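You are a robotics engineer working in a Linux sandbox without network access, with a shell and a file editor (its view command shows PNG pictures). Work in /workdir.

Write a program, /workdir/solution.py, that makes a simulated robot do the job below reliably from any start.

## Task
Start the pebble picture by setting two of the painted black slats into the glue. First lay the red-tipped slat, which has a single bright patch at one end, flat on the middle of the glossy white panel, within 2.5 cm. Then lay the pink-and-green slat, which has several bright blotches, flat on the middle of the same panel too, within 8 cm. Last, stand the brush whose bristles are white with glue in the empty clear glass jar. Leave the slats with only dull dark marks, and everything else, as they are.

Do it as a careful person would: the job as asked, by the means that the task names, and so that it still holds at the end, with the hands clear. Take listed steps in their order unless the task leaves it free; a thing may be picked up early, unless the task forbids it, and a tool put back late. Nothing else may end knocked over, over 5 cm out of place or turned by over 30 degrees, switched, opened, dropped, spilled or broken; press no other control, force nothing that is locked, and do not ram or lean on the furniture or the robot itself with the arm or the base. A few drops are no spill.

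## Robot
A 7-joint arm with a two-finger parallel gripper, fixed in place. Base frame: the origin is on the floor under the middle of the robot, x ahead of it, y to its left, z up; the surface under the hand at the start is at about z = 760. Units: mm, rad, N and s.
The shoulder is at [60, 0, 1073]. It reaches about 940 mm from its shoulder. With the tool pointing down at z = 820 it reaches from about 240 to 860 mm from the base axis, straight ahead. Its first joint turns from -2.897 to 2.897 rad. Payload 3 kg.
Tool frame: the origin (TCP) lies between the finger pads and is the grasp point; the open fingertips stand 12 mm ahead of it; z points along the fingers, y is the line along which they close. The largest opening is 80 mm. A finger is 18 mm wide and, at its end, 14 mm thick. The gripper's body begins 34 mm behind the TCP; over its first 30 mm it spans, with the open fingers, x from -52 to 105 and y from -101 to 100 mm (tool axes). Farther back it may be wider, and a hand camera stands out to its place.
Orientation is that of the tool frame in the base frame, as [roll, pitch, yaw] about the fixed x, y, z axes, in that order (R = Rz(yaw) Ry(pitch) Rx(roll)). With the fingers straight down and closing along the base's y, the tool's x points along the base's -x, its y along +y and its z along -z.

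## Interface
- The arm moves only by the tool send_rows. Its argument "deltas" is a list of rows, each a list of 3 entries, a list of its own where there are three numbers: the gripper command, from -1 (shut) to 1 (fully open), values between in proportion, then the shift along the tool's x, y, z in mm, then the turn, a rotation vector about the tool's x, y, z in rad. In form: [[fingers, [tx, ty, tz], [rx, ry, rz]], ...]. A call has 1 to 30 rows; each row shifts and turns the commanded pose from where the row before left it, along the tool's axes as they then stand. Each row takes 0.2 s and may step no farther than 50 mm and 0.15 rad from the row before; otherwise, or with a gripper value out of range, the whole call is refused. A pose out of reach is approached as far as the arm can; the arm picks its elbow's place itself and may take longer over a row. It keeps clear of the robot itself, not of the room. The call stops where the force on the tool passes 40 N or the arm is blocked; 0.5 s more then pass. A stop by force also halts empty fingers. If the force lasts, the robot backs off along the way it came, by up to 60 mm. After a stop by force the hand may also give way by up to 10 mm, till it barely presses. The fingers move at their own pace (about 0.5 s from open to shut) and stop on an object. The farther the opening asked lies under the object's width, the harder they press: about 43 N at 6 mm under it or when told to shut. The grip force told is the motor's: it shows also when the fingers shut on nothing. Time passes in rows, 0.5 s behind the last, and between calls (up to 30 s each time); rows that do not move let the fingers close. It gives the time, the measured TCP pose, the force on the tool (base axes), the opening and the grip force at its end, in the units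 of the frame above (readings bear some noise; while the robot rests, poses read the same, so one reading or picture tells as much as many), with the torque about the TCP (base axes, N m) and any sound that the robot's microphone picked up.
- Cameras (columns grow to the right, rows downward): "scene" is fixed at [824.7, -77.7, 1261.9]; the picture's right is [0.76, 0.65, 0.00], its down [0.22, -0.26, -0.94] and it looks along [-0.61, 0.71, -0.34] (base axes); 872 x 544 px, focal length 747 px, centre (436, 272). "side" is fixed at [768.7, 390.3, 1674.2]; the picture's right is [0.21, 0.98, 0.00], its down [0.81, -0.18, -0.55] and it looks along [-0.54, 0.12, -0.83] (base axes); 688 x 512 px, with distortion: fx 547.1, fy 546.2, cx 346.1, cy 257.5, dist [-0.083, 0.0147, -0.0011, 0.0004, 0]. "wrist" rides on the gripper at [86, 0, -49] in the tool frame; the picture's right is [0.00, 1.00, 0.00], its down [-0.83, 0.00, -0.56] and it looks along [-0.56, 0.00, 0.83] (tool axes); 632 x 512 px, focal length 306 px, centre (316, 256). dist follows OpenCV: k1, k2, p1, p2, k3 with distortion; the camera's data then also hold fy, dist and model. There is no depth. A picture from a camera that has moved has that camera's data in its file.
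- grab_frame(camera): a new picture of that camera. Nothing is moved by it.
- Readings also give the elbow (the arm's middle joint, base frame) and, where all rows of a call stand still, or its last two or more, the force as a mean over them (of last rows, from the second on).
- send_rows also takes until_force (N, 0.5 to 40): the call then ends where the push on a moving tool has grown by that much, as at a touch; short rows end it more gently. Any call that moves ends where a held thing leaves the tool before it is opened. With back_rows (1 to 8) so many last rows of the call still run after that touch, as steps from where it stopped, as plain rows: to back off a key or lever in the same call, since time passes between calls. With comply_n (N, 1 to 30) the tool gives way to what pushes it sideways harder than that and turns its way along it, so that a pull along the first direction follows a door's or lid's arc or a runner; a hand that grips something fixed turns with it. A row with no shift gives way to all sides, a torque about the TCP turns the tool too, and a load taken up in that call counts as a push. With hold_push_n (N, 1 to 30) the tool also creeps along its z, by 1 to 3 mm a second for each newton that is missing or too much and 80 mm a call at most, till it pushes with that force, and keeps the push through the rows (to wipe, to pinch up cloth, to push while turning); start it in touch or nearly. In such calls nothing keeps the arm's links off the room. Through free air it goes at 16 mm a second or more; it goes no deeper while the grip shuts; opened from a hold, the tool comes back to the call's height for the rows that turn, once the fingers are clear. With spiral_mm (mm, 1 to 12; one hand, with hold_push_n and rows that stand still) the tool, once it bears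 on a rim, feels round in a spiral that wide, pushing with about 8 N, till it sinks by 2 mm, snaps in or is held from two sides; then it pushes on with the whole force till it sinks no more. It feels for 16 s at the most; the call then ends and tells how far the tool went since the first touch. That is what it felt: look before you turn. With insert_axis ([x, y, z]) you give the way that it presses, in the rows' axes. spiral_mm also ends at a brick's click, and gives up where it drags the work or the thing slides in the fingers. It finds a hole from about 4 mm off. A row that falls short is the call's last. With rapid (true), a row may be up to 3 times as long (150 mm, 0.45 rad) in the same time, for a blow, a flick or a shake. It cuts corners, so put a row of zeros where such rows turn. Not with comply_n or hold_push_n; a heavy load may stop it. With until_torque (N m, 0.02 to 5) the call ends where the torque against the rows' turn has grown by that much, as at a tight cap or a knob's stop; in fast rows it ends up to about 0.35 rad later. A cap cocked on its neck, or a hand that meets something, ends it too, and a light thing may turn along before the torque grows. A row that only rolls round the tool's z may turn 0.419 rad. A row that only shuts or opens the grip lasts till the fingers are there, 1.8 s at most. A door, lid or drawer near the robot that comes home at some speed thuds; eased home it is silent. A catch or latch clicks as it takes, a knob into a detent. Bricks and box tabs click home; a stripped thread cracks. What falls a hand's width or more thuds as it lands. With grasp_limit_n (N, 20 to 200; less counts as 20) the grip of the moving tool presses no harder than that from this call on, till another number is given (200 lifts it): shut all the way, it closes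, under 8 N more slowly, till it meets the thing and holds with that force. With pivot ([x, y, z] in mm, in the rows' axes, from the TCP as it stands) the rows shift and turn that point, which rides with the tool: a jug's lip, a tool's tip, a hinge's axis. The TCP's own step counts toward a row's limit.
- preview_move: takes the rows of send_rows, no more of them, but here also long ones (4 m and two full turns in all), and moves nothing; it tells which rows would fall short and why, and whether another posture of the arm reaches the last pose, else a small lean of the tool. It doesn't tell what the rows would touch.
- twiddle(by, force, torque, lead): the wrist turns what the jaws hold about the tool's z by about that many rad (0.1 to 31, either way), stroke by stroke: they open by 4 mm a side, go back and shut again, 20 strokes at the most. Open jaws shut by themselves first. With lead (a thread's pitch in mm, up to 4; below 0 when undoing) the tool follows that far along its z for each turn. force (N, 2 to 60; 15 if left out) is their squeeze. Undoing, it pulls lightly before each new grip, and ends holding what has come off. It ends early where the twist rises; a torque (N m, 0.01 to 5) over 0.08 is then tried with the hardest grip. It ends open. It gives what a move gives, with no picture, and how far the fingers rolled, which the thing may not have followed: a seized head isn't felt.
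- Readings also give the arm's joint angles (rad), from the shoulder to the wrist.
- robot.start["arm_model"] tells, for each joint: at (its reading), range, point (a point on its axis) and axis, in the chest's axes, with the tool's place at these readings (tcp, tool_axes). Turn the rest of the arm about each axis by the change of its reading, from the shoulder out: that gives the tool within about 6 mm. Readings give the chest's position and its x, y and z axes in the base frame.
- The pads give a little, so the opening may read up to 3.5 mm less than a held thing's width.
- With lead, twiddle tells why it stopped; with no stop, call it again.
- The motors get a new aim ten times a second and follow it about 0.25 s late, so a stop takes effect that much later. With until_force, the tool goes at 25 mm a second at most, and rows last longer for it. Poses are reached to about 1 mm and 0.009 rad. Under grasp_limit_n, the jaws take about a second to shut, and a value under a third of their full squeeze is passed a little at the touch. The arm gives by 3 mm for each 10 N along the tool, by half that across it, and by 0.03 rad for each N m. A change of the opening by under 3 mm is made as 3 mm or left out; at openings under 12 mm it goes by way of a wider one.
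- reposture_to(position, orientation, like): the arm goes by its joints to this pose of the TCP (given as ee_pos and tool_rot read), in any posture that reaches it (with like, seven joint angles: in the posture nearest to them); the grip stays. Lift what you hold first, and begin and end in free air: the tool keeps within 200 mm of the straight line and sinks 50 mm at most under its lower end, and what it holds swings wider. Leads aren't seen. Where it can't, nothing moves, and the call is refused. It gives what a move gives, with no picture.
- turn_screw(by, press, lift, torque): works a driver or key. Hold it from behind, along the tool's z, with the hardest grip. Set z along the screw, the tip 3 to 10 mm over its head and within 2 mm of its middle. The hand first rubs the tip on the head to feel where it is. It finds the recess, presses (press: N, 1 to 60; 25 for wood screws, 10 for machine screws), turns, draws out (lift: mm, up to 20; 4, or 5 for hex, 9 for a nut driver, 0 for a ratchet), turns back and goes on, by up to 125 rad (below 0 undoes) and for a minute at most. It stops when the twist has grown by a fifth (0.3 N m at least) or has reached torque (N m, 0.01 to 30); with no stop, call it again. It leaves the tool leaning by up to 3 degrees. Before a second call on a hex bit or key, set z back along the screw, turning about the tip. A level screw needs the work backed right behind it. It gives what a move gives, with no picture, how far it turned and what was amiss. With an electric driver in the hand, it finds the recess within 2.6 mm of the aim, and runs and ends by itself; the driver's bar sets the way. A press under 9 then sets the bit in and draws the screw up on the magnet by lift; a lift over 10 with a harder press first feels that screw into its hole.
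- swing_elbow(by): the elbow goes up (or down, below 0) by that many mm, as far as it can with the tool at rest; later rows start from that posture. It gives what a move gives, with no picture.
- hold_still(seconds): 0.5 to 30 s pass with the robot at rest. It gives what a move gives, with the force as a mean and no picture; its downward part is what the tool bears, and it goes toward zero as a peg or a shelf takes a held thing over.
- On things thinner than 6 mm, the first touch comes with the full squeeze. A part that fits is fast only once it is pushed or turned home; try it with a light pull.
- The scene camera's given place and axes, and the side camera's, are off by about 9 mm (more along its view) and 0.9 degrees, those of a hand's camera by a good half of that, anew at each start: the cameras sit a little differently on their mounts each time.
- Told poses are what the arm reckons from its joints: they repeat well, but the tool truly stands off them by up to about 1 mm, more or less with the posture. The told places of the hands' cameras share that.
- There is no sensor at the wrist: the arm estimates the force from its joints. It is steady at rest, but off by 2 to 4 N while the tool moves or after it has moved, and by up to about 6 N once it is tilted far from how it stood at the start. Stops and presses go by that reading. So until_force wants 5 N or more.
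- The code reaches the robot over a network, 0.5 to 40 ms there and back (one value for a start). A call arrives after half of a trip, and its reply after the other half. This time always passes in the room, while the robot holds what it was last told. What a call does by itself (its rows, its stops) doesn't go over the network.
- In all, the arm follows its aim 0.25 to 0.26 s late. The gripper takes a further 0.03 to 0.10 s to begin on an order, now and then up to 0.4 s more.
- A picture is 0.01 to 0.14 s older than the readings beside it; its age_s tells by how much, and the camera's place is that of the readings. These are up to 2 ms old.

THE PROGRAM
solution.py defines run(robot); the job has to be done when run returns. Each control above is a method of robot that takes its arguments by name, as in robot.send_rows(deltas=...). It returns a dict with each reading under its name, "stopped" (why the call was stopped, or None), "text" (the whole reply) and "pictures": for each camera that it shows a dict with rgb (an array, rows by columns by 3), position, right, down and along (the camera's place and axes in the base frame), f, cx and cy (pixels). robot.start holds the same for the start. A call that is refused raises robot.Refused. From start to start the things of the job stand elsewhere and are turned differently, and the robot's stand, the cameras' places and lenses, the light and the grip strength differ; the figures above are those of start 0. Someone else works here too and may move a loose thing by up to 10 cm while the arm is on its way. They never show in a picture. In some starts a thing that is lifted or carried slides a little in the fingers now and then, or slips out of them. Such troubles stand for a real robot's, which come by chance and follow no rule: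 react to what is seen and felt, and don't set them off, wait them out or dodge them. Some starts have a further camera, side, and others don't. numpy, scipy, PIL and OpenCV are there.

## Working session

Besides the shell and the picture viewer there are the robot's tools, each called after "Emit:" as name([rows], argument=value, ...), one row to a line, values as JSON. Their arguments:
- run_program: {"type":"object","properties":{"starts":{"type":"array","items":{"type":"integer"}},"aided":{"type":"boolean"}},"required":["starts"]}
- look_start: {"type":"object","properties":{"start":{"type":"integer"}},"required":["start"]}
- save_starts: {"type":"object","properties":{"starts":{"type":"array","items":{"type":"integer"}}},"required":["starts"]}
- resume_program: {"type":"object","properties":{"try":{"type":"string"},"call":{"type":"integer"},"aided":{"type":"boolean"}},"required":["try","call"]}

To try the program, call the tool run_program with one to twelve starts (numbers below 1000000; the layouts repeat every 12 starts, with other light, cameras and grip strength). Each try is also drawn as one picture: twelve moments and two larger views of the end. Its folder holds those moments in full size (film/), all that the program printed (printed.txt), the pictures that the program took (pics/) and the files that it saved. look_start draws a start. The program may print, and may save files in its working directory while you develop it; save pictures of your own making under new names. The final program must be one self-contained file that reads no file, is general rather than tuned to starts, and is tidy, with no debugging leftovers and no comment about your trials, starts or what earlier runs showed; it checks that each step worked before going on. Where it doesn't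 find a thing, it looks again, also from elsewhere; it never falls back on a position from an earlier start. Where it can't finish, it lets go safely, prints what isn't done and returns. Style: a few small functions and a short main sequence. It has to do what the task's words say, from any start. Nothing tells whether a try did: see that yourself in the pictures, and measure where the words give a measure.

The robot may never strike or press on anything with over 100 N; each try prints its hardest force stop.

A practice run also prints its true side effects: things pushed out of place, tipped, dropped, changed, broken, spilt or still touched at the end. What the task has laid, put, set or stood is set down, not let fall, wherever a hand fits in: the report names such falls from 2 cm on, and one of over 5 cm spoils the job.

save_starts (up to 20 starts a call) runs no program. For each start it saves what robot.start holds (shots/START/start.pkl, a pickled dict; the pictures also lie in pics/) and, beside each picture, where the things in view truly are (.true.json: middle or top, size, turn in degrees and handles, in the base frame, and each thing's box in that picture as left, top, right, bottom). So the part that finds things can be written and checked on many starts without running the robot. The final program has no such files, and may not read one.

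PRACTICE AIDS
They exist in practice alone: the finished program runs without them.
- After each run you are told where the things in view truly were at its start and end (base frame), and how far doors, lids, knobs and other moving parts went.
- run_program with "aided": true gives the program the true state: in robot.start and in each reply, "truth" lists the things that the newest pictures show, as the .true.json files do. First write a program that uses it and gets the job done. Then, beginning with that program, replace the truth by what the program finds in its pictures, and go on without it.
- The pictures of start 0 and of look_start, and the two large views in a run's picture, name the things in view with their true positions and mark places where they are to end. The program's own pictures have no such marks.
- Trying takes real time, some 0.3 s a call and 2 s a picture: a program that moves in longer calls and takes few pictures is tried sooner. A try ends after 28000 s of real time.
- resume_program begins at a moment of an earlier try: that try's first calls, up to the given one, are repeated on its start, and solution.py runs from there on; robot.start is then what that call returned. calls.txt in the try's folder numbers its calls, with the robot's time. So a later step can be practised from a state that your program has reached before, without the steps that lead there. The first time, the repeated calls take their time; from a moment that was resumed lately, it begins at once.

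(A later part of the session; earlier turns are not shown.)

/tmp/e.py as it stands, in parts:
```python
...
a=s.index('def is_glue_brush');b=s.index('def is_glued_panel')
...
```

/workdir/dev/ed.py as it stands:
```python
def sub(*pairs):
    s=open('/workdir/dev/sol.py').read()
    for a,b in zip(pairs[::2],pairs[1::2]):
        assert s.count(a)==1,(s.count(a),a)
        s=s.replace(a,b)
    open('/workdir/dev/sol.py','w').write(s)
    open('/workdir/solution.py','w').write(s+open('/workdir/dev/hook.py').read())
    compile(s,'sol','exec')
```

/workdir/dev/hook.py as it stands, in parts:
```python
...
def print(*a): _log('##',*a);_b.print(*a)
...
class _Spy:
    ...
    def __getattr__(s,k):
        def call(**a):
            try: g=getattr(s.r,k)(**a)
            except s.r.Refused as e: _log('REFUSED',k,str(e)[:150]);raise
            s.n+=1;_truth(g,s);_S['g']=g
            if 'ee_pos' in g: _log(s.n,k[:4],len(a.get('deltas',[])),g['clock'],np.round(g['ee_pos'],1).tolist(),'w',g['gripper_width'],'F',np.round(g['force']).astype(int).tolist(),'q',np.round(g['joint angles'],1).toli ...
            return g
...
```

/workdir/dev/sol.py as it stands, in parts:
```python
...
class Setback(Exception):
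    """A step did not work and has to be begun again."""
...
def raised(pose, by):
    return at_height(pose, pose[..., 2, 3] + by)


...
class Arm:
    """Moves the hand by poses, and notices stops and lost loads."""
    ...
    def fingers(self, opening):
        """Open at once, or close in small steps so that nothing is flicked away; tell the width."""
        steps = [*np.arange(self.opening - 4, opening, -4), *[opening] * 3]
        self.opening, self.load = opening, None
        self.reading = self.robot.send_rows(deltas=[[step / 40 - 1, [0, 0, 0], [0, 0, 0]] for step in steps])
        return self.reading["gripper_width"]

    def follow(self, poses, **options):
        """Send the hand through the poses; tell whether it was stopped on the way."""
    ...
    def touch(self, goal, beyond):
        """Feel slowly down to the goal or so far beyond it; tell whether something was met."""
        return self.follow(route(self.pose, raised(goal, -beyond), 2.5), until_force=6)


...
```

View /workdir/runs/020_start1003/film.png

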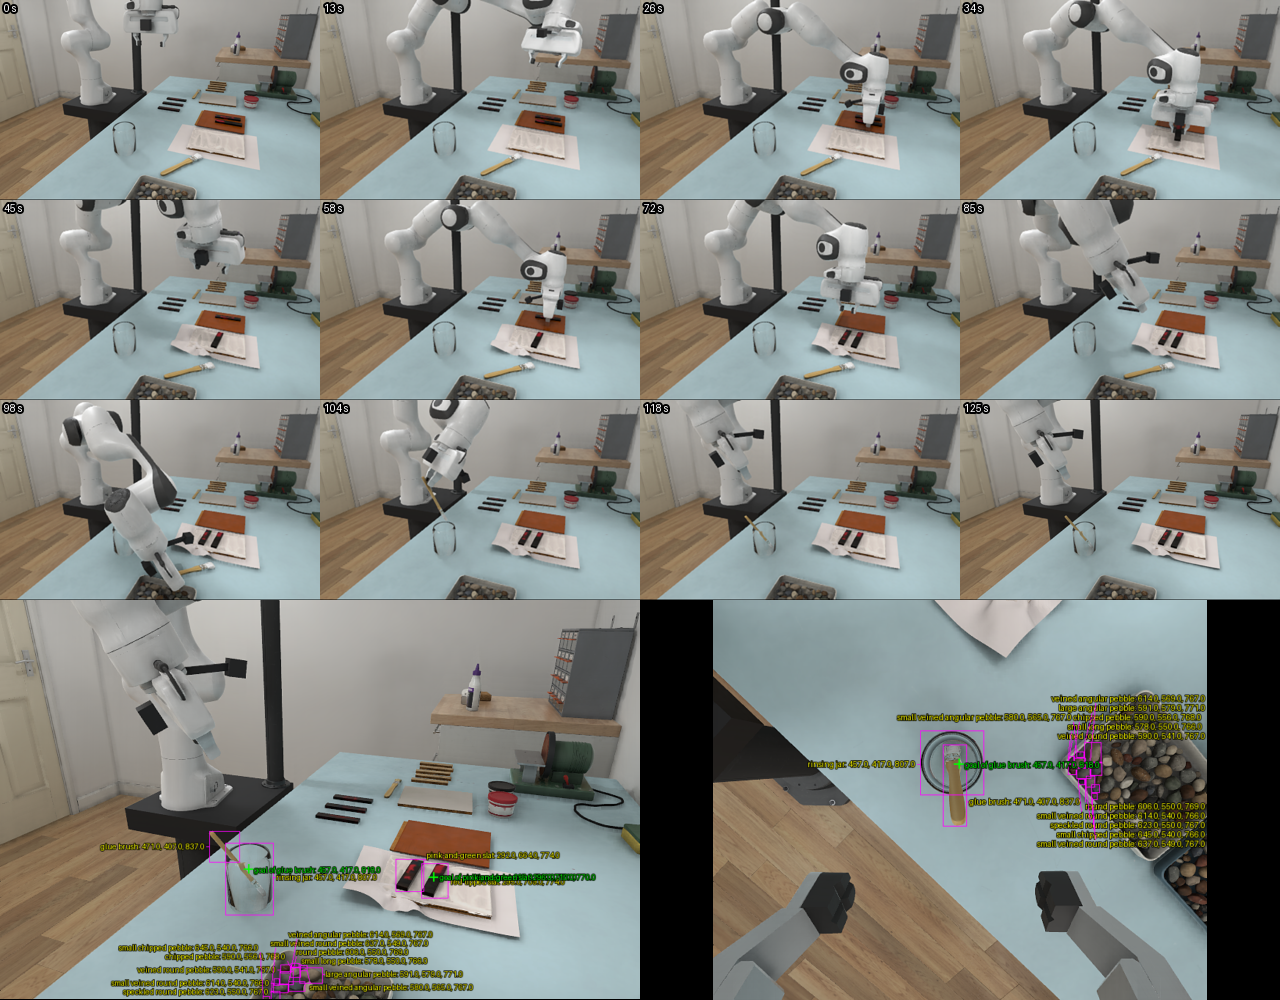

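```bash
cd /workdir; ls runs/020_start1003 runs/020_start1003/pics | head -40; cut -c1-200 runs/020_start1003/calls.txt | sed -n 1,50p
```

```text
runs/020_start1003:
calls.txt
film
film.png
pics
printed.txt
solution.py

runs/020_start1003/pics:
000_scene.json
000_scene.png
000_side.json
000_side.png
000_wrist.json
000_wrist.png
002_wrist.json
002_wrist.png
005_wrist.json
005_wrist.png
007_wrist.json
007_wrist.png
009_wrist.json
009_wrist.png
012_wrist.json
012_wrist.png
014_wrist.json
014_wrist.png
017_wrist.json
017_wrist.png
034_wrist.json
034_wrist.png
037_wrist.json
037_wrist.png
039_wrist.json
039_wrist.png
041_wrist.json
041_wrist.png
044_wrist.json
044_wrist.png
061_wrist.json
1 4.0 s reposture_to
2 4.0 s grab_frame
3 7.4 s reposture_to
4 7.4 s grab_frame
5 9.1 s reposture_to
6 9.1 s grab_frame
7 11.4 s reposture_to
8 11.4 s grab_frame
9 13.4 s reposture_to
10 13.4 s grab_frame
11 17.3 s reposture_to
12 17.3 s grab_frame
13 19.1 s send_rows
14 19.1 s grab_frame
15 23.4 s send_rows
16 26.2 s send_rows
17 26.9 s send_rows
18 29.9 s send_rows
19 30.6 s send_rows
20 33.9 s send_rows
21 34.7 s send_rows
22 37.0 s send_rows
23 37.7 s send_rows
24 39.0 s send_rows
25 40.3 s send_rows
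26 41.8 s send_rows
27 43.5 s reposture_to
28 43.5 s grab_frame
29 44.7 s reposture_to
30 44.7 s grab_frame
31 46.4 s reposture_to
32 46.4 s grab_frame
33 49.6 s reposture_to
34 49.6 s grab_frame
35 51.2 s send_rows
36 51.2 s grab_frame
37 55.5 s send_rows
38 58.3 s send_rows
39 59.0 s send_rows
40 62.0 s send_rows
41 62.8 s send_rows
42 66.5 s send_rows
43 67.2 s send_rows
44 69.3 s send_rows
45 70.6 s send_rows
46 71.9 s send_rows
47 73.3 s send_rows
48 74.8 s send_rows
49 76.7 s reposture_to
50 76.7 s grab_frame
```

```bash
cd /workdir; cat dev/sol.py dev/hook.py > solution.py; sed -i "s/'SHORT' if 'out of reach' in g\['text'\] else '')/'SHORT' if 'out of reach' in g['text'] else '',g['text'][:400] if 'passed its limit' in str(g['stopped']) else '')/" dev/hook.py; cat dev/sol.py dev/hook.py > solution.py; ls runs/020_start1003/film
```

```text
00_0s.png
01_13s.png
02_26s.png
03_34s.png
04_45s.png
05_58s.png
06_72s.png
07_85s.png
08_98s.png
09_104s.png
10_118s.png
11_125s.png
```

Emit:
run_program(starts=[1003], aided=true)

```text
start 1003: the program ran to its end; ended at 125 s after 82 calls; force stops 0; side effects: none; picture: runs/021_start1003/film.png
truly, at the start (base frame, mm): red-tipped slat middle [138.0, 738.0, 772.0], turned -2.0 degrees; glued panel top [296.0, 707.0, 768.0], turned 2.0 degrees; pink-and-green slat middle [88.0, 732.0, 772.0], turned 0.0 degrees; glue brush middle [464.0, 621.0, 764.0], turned 146.0 degrees; rinsing jar middle [457.0, 417.0, 807.0], turned 32.0 degrees; red-streaked slat middle [70.0, 450.0, 764.0], turned 0.0 degrees; blue-dabbed slat middle [0.0, 450.0, 764.0], turned 0.0 degrees; paper sheet middle [300.0, 700.0, 760.0], its own corners [[195.0, 552.0, 760.0], [405.0, 552.0, 761.0], [405.0,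 848.0, 761.0], [195.0, 849.0, 760.0]], 100% lying open; glued panel middle [293.0, 707.0, 764.0], turned 2.0 degrees
truly, at the end (base frame, mm): red-tipped slat middle [291.0, 711.0, 772.0], turned -88.0 degrees; glued panel top [296.0, 709.0, 768.0], turned 2.0 degrees; pink-and-green slat middle [292.0, 664.0, 772.0], turned -88.0 degrees; glue brush middle [469.0, 407.0, 836.0], turned 142.0 degrees; rinsing jar middle [457.0, 417.0, 807.0], turned 32.0 degrees; veined round pebble middle [590.0, 541.0, 767.0], turned 156.0 degrees; small long pebble middle [578.0, 550.0, 766.0], turned -76.0 degrees; chipped pebble middle [590.0, 556.0, 768.0], turned -159.0 degrees; round pebble middle [606.0, 550.0, 769.0], turned 61.0 degrees; small veined round pebble middle [614.0, 540.0, 766.0], turned 23.0 degrees; small veined angular pebble middle [580.0, 565.0, 767.0], turned 112.0 degrees; speckled round pebble middle [623.0, 550.0, 767.0], turned -52.0 degrees; large angular pebble middle [591.0, 579.0, 771.0], turned -46.0 degrees; small chipped pebble middle [645.0, 540.0, 766.0], turned -26.0 degrees; small veined round pebble middle [637.0, 549.0, 767.0], turned 10.0 degrees; veined angular pebble middle [614.0, 569.0, 767.0], turned 130.0 degrees
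Both slats lie in the glue and the brush stands in the jar.
```

```bash
cd /workdir; cat > solution.py <<'E'
def show(tag,g): print(tag,g['clock'],g['ee_pos'],g['tool_rot'],'w',g['gripper_width'],'F',g['force'],'T',g['ft_torque'],g['stopped'],g.get('sound'),[(t['name'][:9],t.get('centre',t.get('top')),t.get('yaw'),t.get('tilt')) for t in g.get('truth',[]) if t['name'][:4] in('red-','glue') and 'str' not in t['name'] and 'blo' not in t['name']])
def run(robot):
    show('start',robot.start)
    w=robot.start['gripper_width']+10
    show('open',robot.send_rows(deltas=[[w/40-1,[0,0,0],[0,0,0]]]*3))
    show('still',robot.hold_still(seconds=1))
E
```

```text
(no output)
```

Emit:
resume_program(try="runs/020_start1003", call=22, aided=true)

```text
start 1003: the program ran to its end; ended at 39 s after 2 calls; force stops 1, the hardest at 40 N; side effects: none; picture: runs/022_start1003/film.png
truly, at the start (base frame, mm): red-tipped slat middle [138.0, 738.0, 772.0], turned -2.0 degrees; glued panel top [296.0, 707.0, 768.0], turned 2.0 degrees; pink-and-green slat middle [88.0, 732.0, 772.0], turned 0.0 degrees; glue brush middle [464.0, 621.0, 764.0], turned 146.0 degrees; rinsing jar middle [457.0, 417.0, 807.0], turned 32.0 degrees; red-streaked slat middle [70.0, 450.0, 764.0], turned 0.0 degrees; blue-dabbed slat middle [0.0, 450.0, 764.0], turned 0.0 degrees; paper sheet middle [300.0, 700.0, 760.0], its own corners [[195.0, 552.0, 760.0], [405.0, 552.0, 761.0], [405.0, 848.0, 761.0], [195.0, 849.0, 760.0]], 100% lying open; glued panel middle [293.0, 707.0, 764.0], turned 2.0 degrees
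truly, at the end (base frame, mm): red-tipped slat middle [295.0, 709.0, 774.0], turned -97.0 degrees; glued panel top [296.0, 710.0, 770.0], turned 1.0 degrees; pink-and-green slat middle [88.0, 732.0, 772.0], turned 0.0 degrees; glue brush middle [486.0, 649.0, 764.0], turned 130.0 degrees; rinsing jar middle [457.0, 417.0, 807.0], turned 32.0 degrees; glued panel middle [293.0, 710.0, 766.0], turned 1.0 degrees; paper sheet middle [301.0, 701.0, 763.0], its own corners [[200.0, 551.0, 763.0], [405.0, 562.0, 787.0], [406.0, 847.0, 767.0], [197.0, 848.0, 760.0]], 99% lying open; painted board middle [114.0, 705.0, 764.0], turned -1.0 degrees; speckled angular pebble middle [581.0, 656.0, 768.0], turned -20.0 degrees; small round pebble middle [580.0, 639.0, 767.0], turned -47.0 degrees; speckled round pebble middle [588.0, 673.0, 768.0], turned 152.0 degrees; long pebble middle [579.0, 618.0, 766.0], turned -66.0 degrees; long pebble middle [588.0, 630.0, 767.0], turned -169.0 degrees; long pebble middle [580.0, 602.0, 767.0], turned 104.0 degrees; veined angular pebble middle [594.0, 645.0, 768.0], turned -127.0 degrees; speckled chipped pebble middle [593.0, 613.0, 768.0], turned -99.0 degrees
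start 37.0 [293.9, 710.0, 782.6] [-3.14, 0.004, -3.113] w 20.3 F [1.5, -2.5, 2.1] T [0.22, 0.1, 0.01] stopped in row 9: the force on the tool changed by as much as was asked; the commanded pose now lies on the row's line, as far along as the tool got None [('red-tippe', [293.0, 710.0, 772.0], -88.0, 0), ('glued pan', [295.0, 708.0, 768.0], 1.0, None), ('glue brus', [464.0, 621.0, 764.0], 146.0, 0), ('glued pan', [292.0, 707.0, 764.0], 1.0, 0)]
open 37.7 [294.1, 711.0, 784.5] [-3.142, 0.005, -3.112] w 30.4 F [0.1, -1.5, 0.2] T [0.07, -0.08, -0.07] stopped in row 2: the force on the tool passed its limit at 40 N (the readings are from after the stop); the commanded pose is now the measured one None [('red-tippe', [295.0, 709.0, 774.0], -97.0, 1), ('glued pan', [296.0, 710.0, 770.0], 1.0, None), ('glue brus', [486.0, 649.0, 764.0], 130.0, 180), ('glued pan', [293.0, 710.0, 766.0], 1.0, 1)]
still 39.2 [294.2, 711.1, 784.7] [3.14, 0.005, -3.112] w 30.4 F [0.0, -1.2, 0.8] T [0.03, -0.08, -0.09] None None [('red-tippe', [295.0, 709.0, 774.0], -97.0, 1), ('glued pan', [296.0, 710.0, 770.0], 1.0, None), ('glue brus', [486.0, 649.0, 764.0], 130.0, 180), ('glued pan', [293.0, 710.0, 766.0], 1.0, 1)]
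```

```bash
cd /workdir; cat > /tmp/head.py <<'E'
def show(tag,g): print(tag,g['clock'],g['ee_pos'],'w',g['gripper_width'],'F',g['force'],str(g['stopped'])[:60],[(t['name'][:9],t.get('centre',t.get('top')),t.get('yaw')) for t in g.get('truth',[]) if t['name'] in('red-tipped slat','glue brush')])
def rows(robot,tag,ws,dz=0): show(tag,robot.send_rows(deltas=[[w/40-1,[0,0,dz],[0,0,0]] for w in ws]))
E
cat /tmp/head.py - > solution.py <<'E'
def run(robot):
    rows(robot,'still',[0]*3)
    rows(robot,'still',[0]*3)
    rows(robot,'open',[30.3]*3)
E
```

```text
(no output)
```

Emit:
resume_program(try="runs/020_start1003", call=22, aided=true)

```text
start 1003: the program ran to its end; ended at 40 s after 3 calls; force stops 0; side effects: none; picture: runs/023_start1003/film.png
truly, at the start (base frame, mm): red-tipped slat middle [138.0, 738.0, 772.0], turned -2.0 degrees; glued panel top [296.0, 707.0, 768.0], turned 2.0 degrees; pink-and-green slat middle [88.0, 732.0, 772.0], turned 0.0 degrees; glue brush middle [464.0, 621.0, 764.0], turned 146.0 degrees; rinsing jar middle [457.0, 417.0, 807.0], turned 32.0 degrees; red-streaked slat middle [70.0, 450.0, 764.0], turned 0.0 degrees; blue-dabbed slat middle [0.0, 450.0, 764.0], turned 0.0 degrees; paper sheet middle [300.0, 700.0, 760.0], its own corners [[195.0, 552.0, 760.0], [405.0, 552.0, 761.0], [405.0, 848.0, 761.0], [195.0, 849.0, 760.0]], 100% lying open; glued panel middle [293.0, 707.0, 764.0], turned 2.0 degrees
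truly, at the end (base frame, mm): red-tipped slat middle [293.0, 710.0, 772.0], turned -88.0 degrees; glued panel top [295.0, 707.0, 768.0], turned 1.0 degrees; pink-and-green slat middle [88.0, 732.0, 772.0], turned 0.0 degrees; glue brush middle [464.0, 621.0, 764.0], turned 146.0 degrees; rinsing jar middle [457.0, 417.0, 807.0], turned 32.0 degrees; glued panel middle [292.0, 707.0, 764.0], turned 1.0 degrees; paper sheet middle [300.0, 701.0, 760.0], its own corners [[194.0, 552.0, 760.0], [404.0, 552.0, 761.0], [405.0, 849.0, 761.0], [195.0, 849.0, 760.0]], 100% lying open; painted board middle [114.0, 705.0, 764.0], turned -1.0 degrees; speckled angular pebble middle [581.0, 656.0, 768.0], turned -20.0 degrees; small round pebble middle [580.0, 639.0, 767.0], turned -47.0 degrees; speckled round pebble middle [588.0, 673.0, 768.0], turned 152.0 degrees; long pebble middle [579.0, 618.0, 766.0], turned -66.0 degrees; long pebble middle [588.0, 630.0, 767.0], turned -169.0 degrees; long pebble middle [580.0, 602.0, 767.0], turned 104.0 degrees; veined angular pebble middle [594.0, 645.0, 768.0], turned -127.0 degrees; speckled chipped pebble middle [593.0, 613.0, 768.0], turned -99.0 degrees
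still 38.1 [293.8, 710.1, 782.7] w 20.3 F [1.4, -2.5, 2.0] None [('red-tippe', [293.0, 710.0, 772.0], -88.0), ('glue brus', [464.0, 621.0, 764.0], 146.0)]
still 39.2 [293.8, 710.1, 782.7] w 20.3 F [1.3, -2.4, 2.1] None [('red-tippe', [293.0, 710.0, 772.0], -88.0), ('glue brus', [464.0, 621.0, 764.0], 146.0)]
open 40.3 [293.8, 710.1, 782.6] w 30.4 F [1.3, -2.3, 1.6] None [('red-tippe', [293.0, 710.0, 772.0], -88.0), ('glue brus', [464.0, 621.0, 764.0], 146.0)]
```

```bash
cd /workdir; cat > dev/cyc.py <<'E'

import time
def tr(g):
    return {t['name'][:9]:(t.get('top',t.get('centre')),t.get('yaw')) for t in g.get('truth',[]) if t['name']=='red-tipped slat' or (t['name']=='glued panel' and 'top' in t)}
def run(robot):
    arm=Arm(robot);arm.opening=0;end=arm.pose;F=open('cyc.txt','w');ev=0;t0=time.time()
    for k in range(N):
        arm.follow([raised(end,14)])
        time.sleep(0.013*(k%7))
        met=VARIANT(arm,end);g=arm.reading
        arm.fingers(30.3);h=arm.reading
        bad='limit' in str(g['stopped']) or h['stopped']
        ev+=bool(bad)
        print(k,met,g['ee_pos'],g['force'],h['force'],tr(h),'BAD' if bad else '',file=F,flush=True)
        if bad: print(k,g['stopped'],h['stopped'],tr(h))
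        arm.follow([end]);arm.fingers(0)
        if arm.reading['stopped']: print(k,'closing',arm.reading['stopped'])
    print('events',ev,'of',N,tr(h),round(time.time()-t0))
E
cat dev/sol.py dev/cyc.py - > solution.py <<'E'
N=120
def VARIANT(arm,end): return arm.touch(end,14)
E
```

```text
(no output)
```

Emit:
resume_program(try="runs/020_start1003", call=22, aided=true)

```text
start 1003: the program ran to its end; ended at 962 s after 600 calls; force stops 0; side effects: slat is still touched; picture: runs/024_start1003/film.png
truly, at the start (base frame, mm): red-tipped slat middle [138.0, 738.0, 772.0], turned -2.0 degrees; glued panel top [296.0, 707.0, 768.0], turned 2.0 degrees; pink-and-green slat middle [88.0, 732.0, 772.0], turned 0.0 degrees; glue brush middle [464.0, 621.0, 764.0], turned 146.0 degrees; rinsing jar middle [457.0, 417.0, 807.0], turned 32.0 degrees; red-streaked slat middle [70.0, 450.0, 764.0], turned 0.0 degrees; blue-dabbed slat middle [0.0, 450.0, 764.0], turned 0.0 degrees; paper sheet middle [300.0, 700.0, 760.0], its own corners [[195.0, 552.0, 760.0], [405.0, 552.0, 761.0], [405.0, 848.0, 761.0], [195.0, 849.0, 760.0]], 100% lying open; glued panel middle [293.0, 707.0, 764.0], turned 2.0 degrees
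truly, at the end (base frame, mm): red-tipped slat middle [316.0, 710.0, 772.0], turned -88.0 degrees; glued panel top [301.0, 722.0, 768.0], turned 1.0 degrees; pink-and-green slat middle [88.0, 732.0, 772.0], turned 0.0 degrees; glue brush middle [464.0, 621.0, 764.0], turned 146.0 degrees; rinsing jar middle [457.0, 417.0, 807.0], turned 32.0 degrees; glued panel middle [298.0, 722.0, 764.0], turned 1.0 degrees; paper sheet middle [306.0, 717.0, 760.0], its own corners [[201.0, 569.0, 760.0], [411.0, 569.0, 761.0], [411.0, 866.0, 761.0], [201.0, 866.0, 760.0]], 100% lying open; painted board middle [114.0, 705.0, 764.0], turned -1.0 degrees; speckled angular pebble middle [581.0, 656.0, 768.0], turned -20.0 degrees; small round pebble middle [580.0, 639.0, 767.0], turned -47.0 degrees; speckled round pebble middle [588.0, 673.0, 768.0], turned 152.0 degrees; long pebble middle [579.0, 618.0, 766.0], turned -66.0 degrees; long pebble middle [588.0, 630.0, 767.0], turned -169.0 degrees; long pebble middle [580.0, 602.0, 767.0], turned 104.0 degrees; veined angular pebble middle [594.0, 645.0, 768.0], turned -127.0 degrees; speckled chipped pebble middle [593.0, 613.0, 768.0], turned -99.0 degrees
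events 0 of 120 {'red-tippe': ([316.0, 711.0, 772.0], -89.0), 'glued pan': ([301.0, 722.0, 768.0], 1.0)} 1642
```

```bash
cd /workdir; awk '{print $3,$4,$5,$6,$7,$8,$9,$10,$11}' runs/024_start1003/cyc.txt | sed -n '1,8p;60,63p'; cat /tmp/head.py - > solution.py <<'E'
import time
def run(robot):
    time.sleep(0.25)
    rows(robot,'open',[30.3]*3)
E
```

```text
[293.3, 710.6, 782.7] [0.4, -3.7, 1.3] [0.5, -2.9, 0.6]
[293.6, 710.2, 782.4] [-0.5, -1.0, 1.6] [-0.4, -0.8, 0.8]
[294.7, 709.9, 782.4] [0.5, -2.9, 2.2] [0.6, -2.9, 1.9]
[293.7, 710.6, 782.8] [-0.3, -2.0, 1.7] [-0.3, -1.9, 0.9]
[294.0, 709.8, 782.7] [1.5, -1.3, 2.4] [1.3, -1.2, 2.0]
[293.9, 710.0, 782.9] [1.1, -2.9, 3.2] [0.8, -3.0, 2.3]
[294.7, 710.0, 782.3] [-0.7, -1.4, 1.4] [-0.7, -1.2, 0.7]
[294.1, 710.2, 782.2] [0.3, -1.4, 2.4] [-0.7, -1.2, 2.9]
[294.0, 711.0, 782.8] [-0.2, -2.2, 1.7] [-1.2, -1.7, 0.1]
[294.5, 710.7, 781.8] [-0.3, -1.4, 2.5] [-0.4, -1.4, 2.4]
[293.3, 711.4, 782.5] [-0.3, -1.7, 3.3] [-1.2, -1.9, 2.7]
[293.4, 710.4, 782.5] [-0.3, -2.0, 1.5] [0.8, -1.5, -0.1]
```

Emit:
resume_program(try="runs/020_start1003", call=22)

```text
start 1003: the program ran to its end; ended at 39 s after 1 calls; force stops 0; side effects: none; picture: runs/025_start1003/film.png
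truly, at the start (base frame, mm): red-tipped slat middle [138.0, 738.0, 772.0], turned -2.0 degrees; glued panel top [296.0, 707.0, 768.0], turned 2.0 degrees; pink-and-green slat middle [88.0, 732.0, 772.0], turned 0.0 degrees; glue brush middle [464.0, 621.0, 764.0], turned 146.0 degrees; rinsing jar middle [457.0, 417.0, 807.0], turned 32.0 degrees; red-streaked slat middle [70.0, 450.0, 764.0], turned 0.0 degrees; blue-dabbed slat middle [0.0, 450.0, 764.0], turned 0.0 degrees; paper sheet middle [300.0, 700.0, 760.0], its own corners [[195.0, 552.0, 760.0], [405.0, 552.0, 761.0], [405.0, 848.0, 761.0], [195.0, 849.0, 760.0]], 100% lying open; glued panel middle [293.0, 707.0, 764.0], turned 2.0 degrees
truly, at the end (base frame, mm): red-tipped slat middle [293.0, 710.0, 772.0], turned -88.0 degrees; glued panel top [295.0, 707.0, 768.0], turned 1.0 degrees; pink-and-green slat middle [88.0, 732.0, 772.0], turned 0.0 degrees; glue brush middle [464.0, 621.0, 764.0], turned 146.0 degrees; rinsing jar middle [457.0, 417.0, 807.0], turned 32.0 degrees; glued panel middle [292.0, 707.0, 764.0], turned 1.0 degrees; paper sheet middle [300.0, 700.0, 760.0], its own corners [[195.0, 552.0, 760.0], [404.0, 552.0, 761.0], [405.0, 849.0, 761.0], [195.0, 849.0, 760.0]], 100% lying open; painted board middle [114.0, 705.0, 764.0], turned -1.0 degrees; speckled angular pebble middle [581.0, 656.0, 768.0], turned -20.0 degrees; small round pebble middle [580.0, 639.0, 767.0], turned -47.0 degrees; speckled round pebble middle [588.0, 673.0, 768.0], turned 152.0 degrees; long pebble middle [579.0, 618.0, 766.0], turned -66.0 degrees; long pebble middle [588.0, 630.0, 767.0], turned -169.0 degrees; long pebble middle [580.0, 602.0, 767.0], turned 104.0 degrees; veined angular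 pebble middle [594.0, 645.0, 768.0], turned -127.0 degrees; speckled chipped pebble middle [593.0, 613.0, 768.0], turned -99.0 degrees
open 38.5 [293.8, 710.0, 782.5] w 30.4 F [1.3, -2.4, 1.6] None []
```

```bash
cd /workdir; python - <<'E'
import sys;sys.path[:0]=['dev']
from ed import sub
sub('''    """Lower the held thing until it bears on its support, let go and lift the hand off."""
''','''    """Lower the held thing until it bears on its support, ease the pressure, let go and lift the hand off."""
''','''        raise Setback("nothing was felt under it")
    arm.fingers(arm.reading["gripper_width"] + 10)
''','''        raise Setback("nothing was felt under it")
    arm.follow([raised(arm.pose, 1.2)])
    arm.fingers(arm.reading["gripper_width"] + 10)
''')
from PIL import Image
import glob
ims=[Image.open(f'runs/017_start209/film.png').crop((0,600,640,1000))]+[Image.open(f'runs/020_start{s}/film.png').crop((0,600,640,1000)) for s in (1000,1001,1002,1004,1005,1006,1007,1008,1009,1010,1011)]
W=Image.new('RGB',(640*3,400*4))
for i,m in enumerate(ims): W.paste(m,(i%3*640,i//3*400))
W.save('/tmp/a.png')
E
```

```text
(no output)
```

View /tmp/a.png

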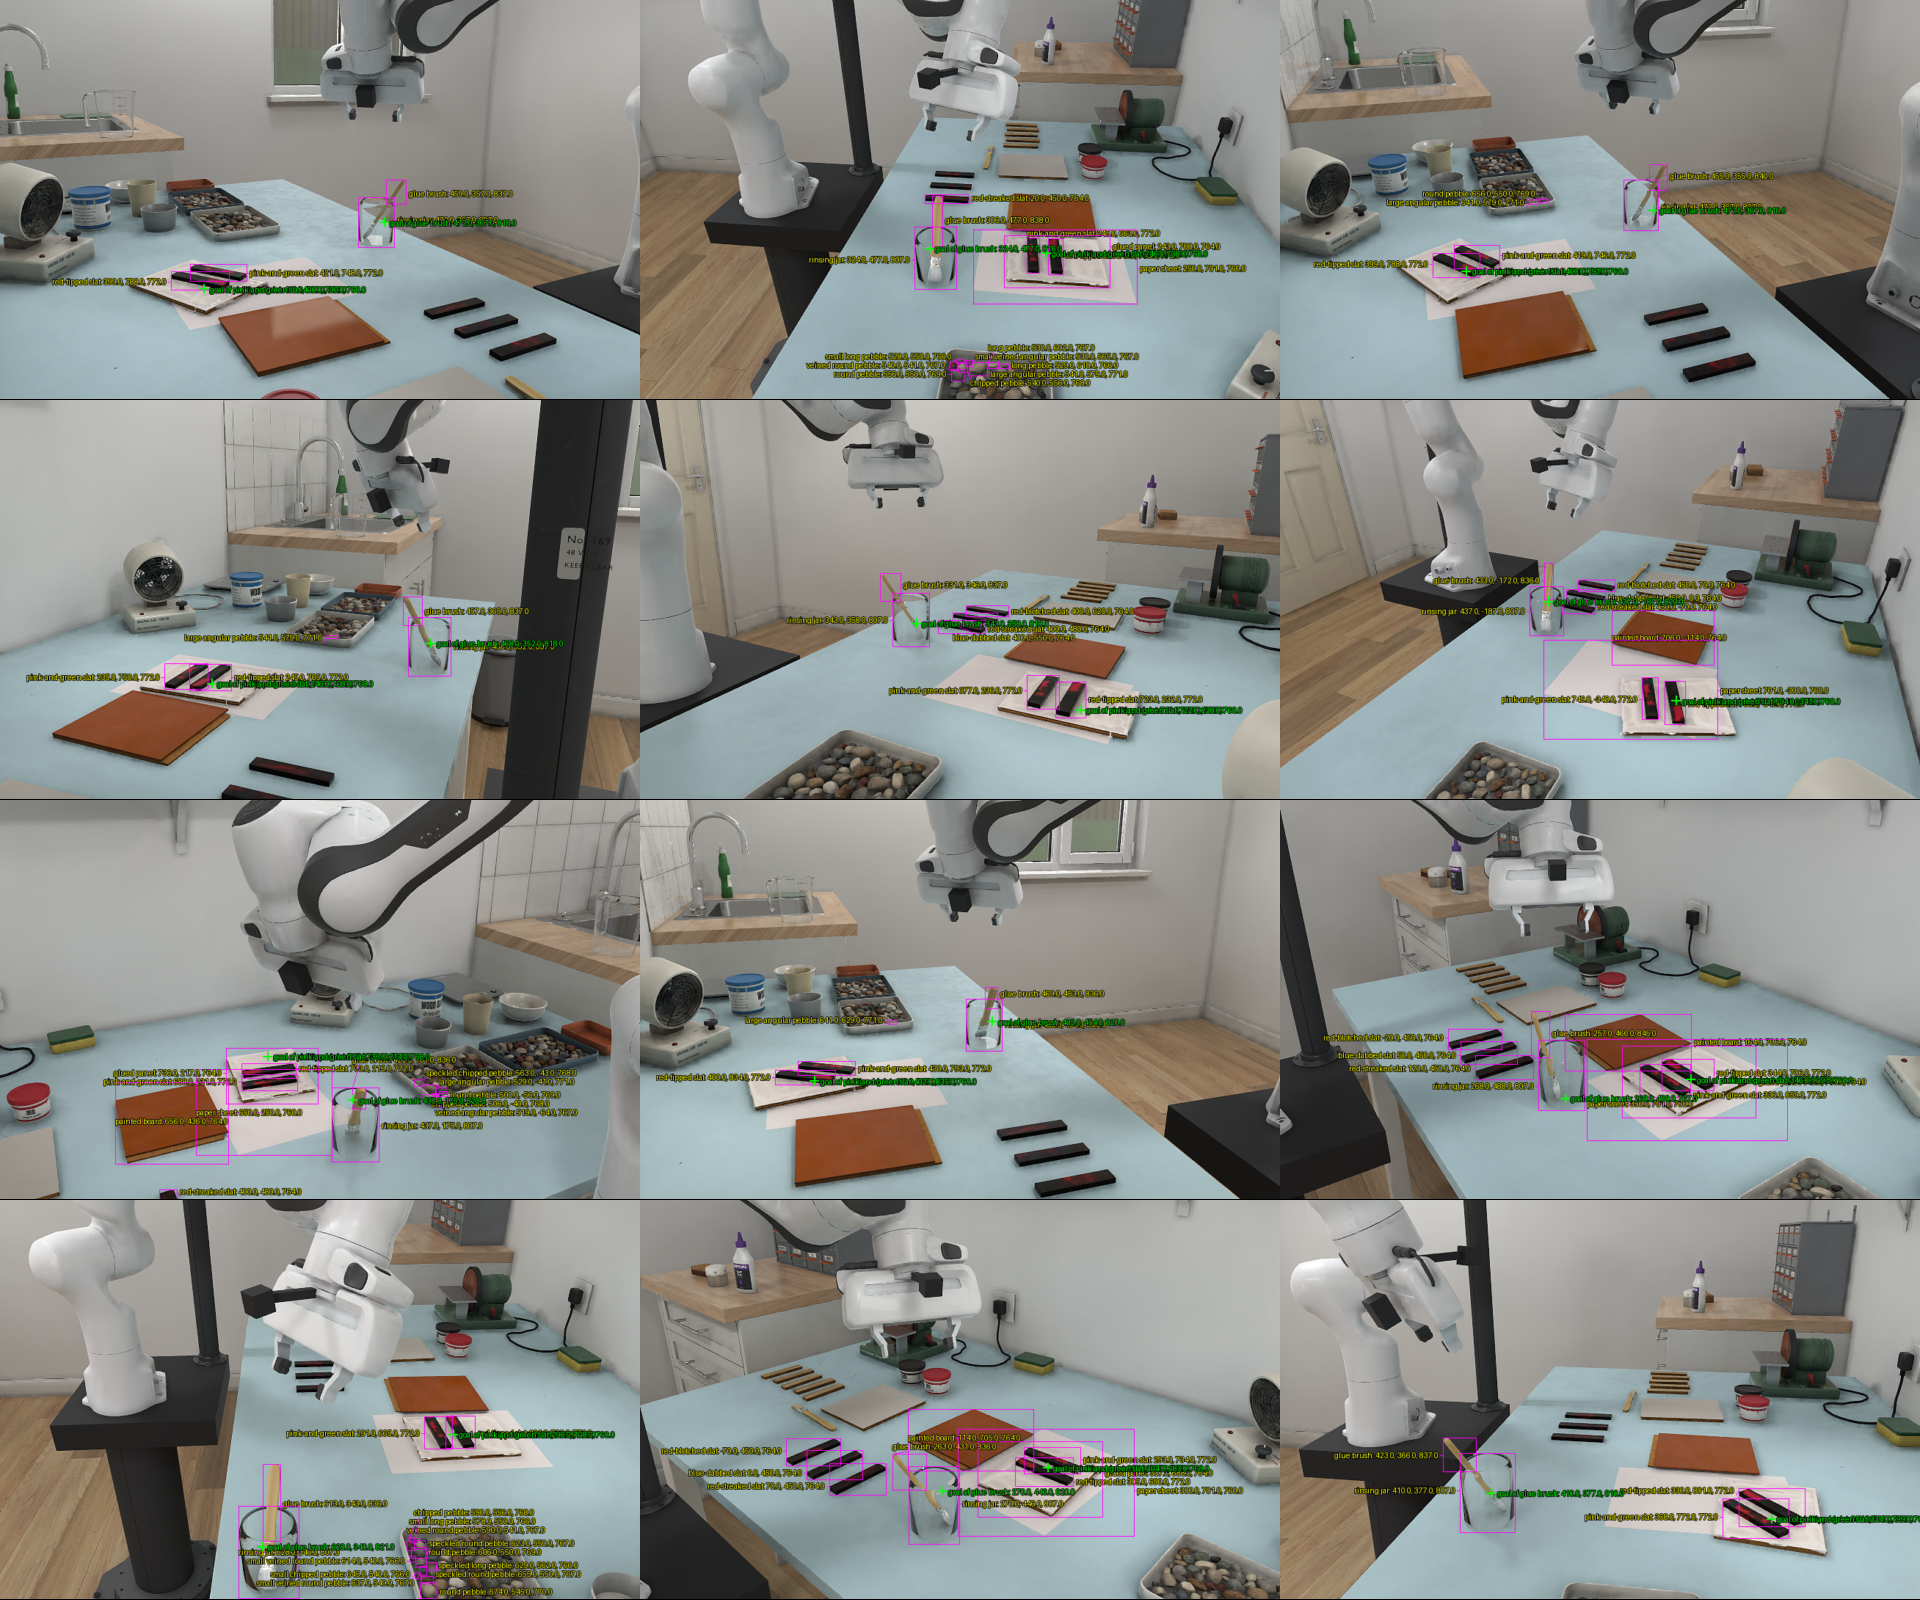

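```bash
cd /workdir; cp dev/sol.py solution.py; md5sum solution.py
```

```text
e458580018f784490569f1aff5ca93fa  solution.py
```

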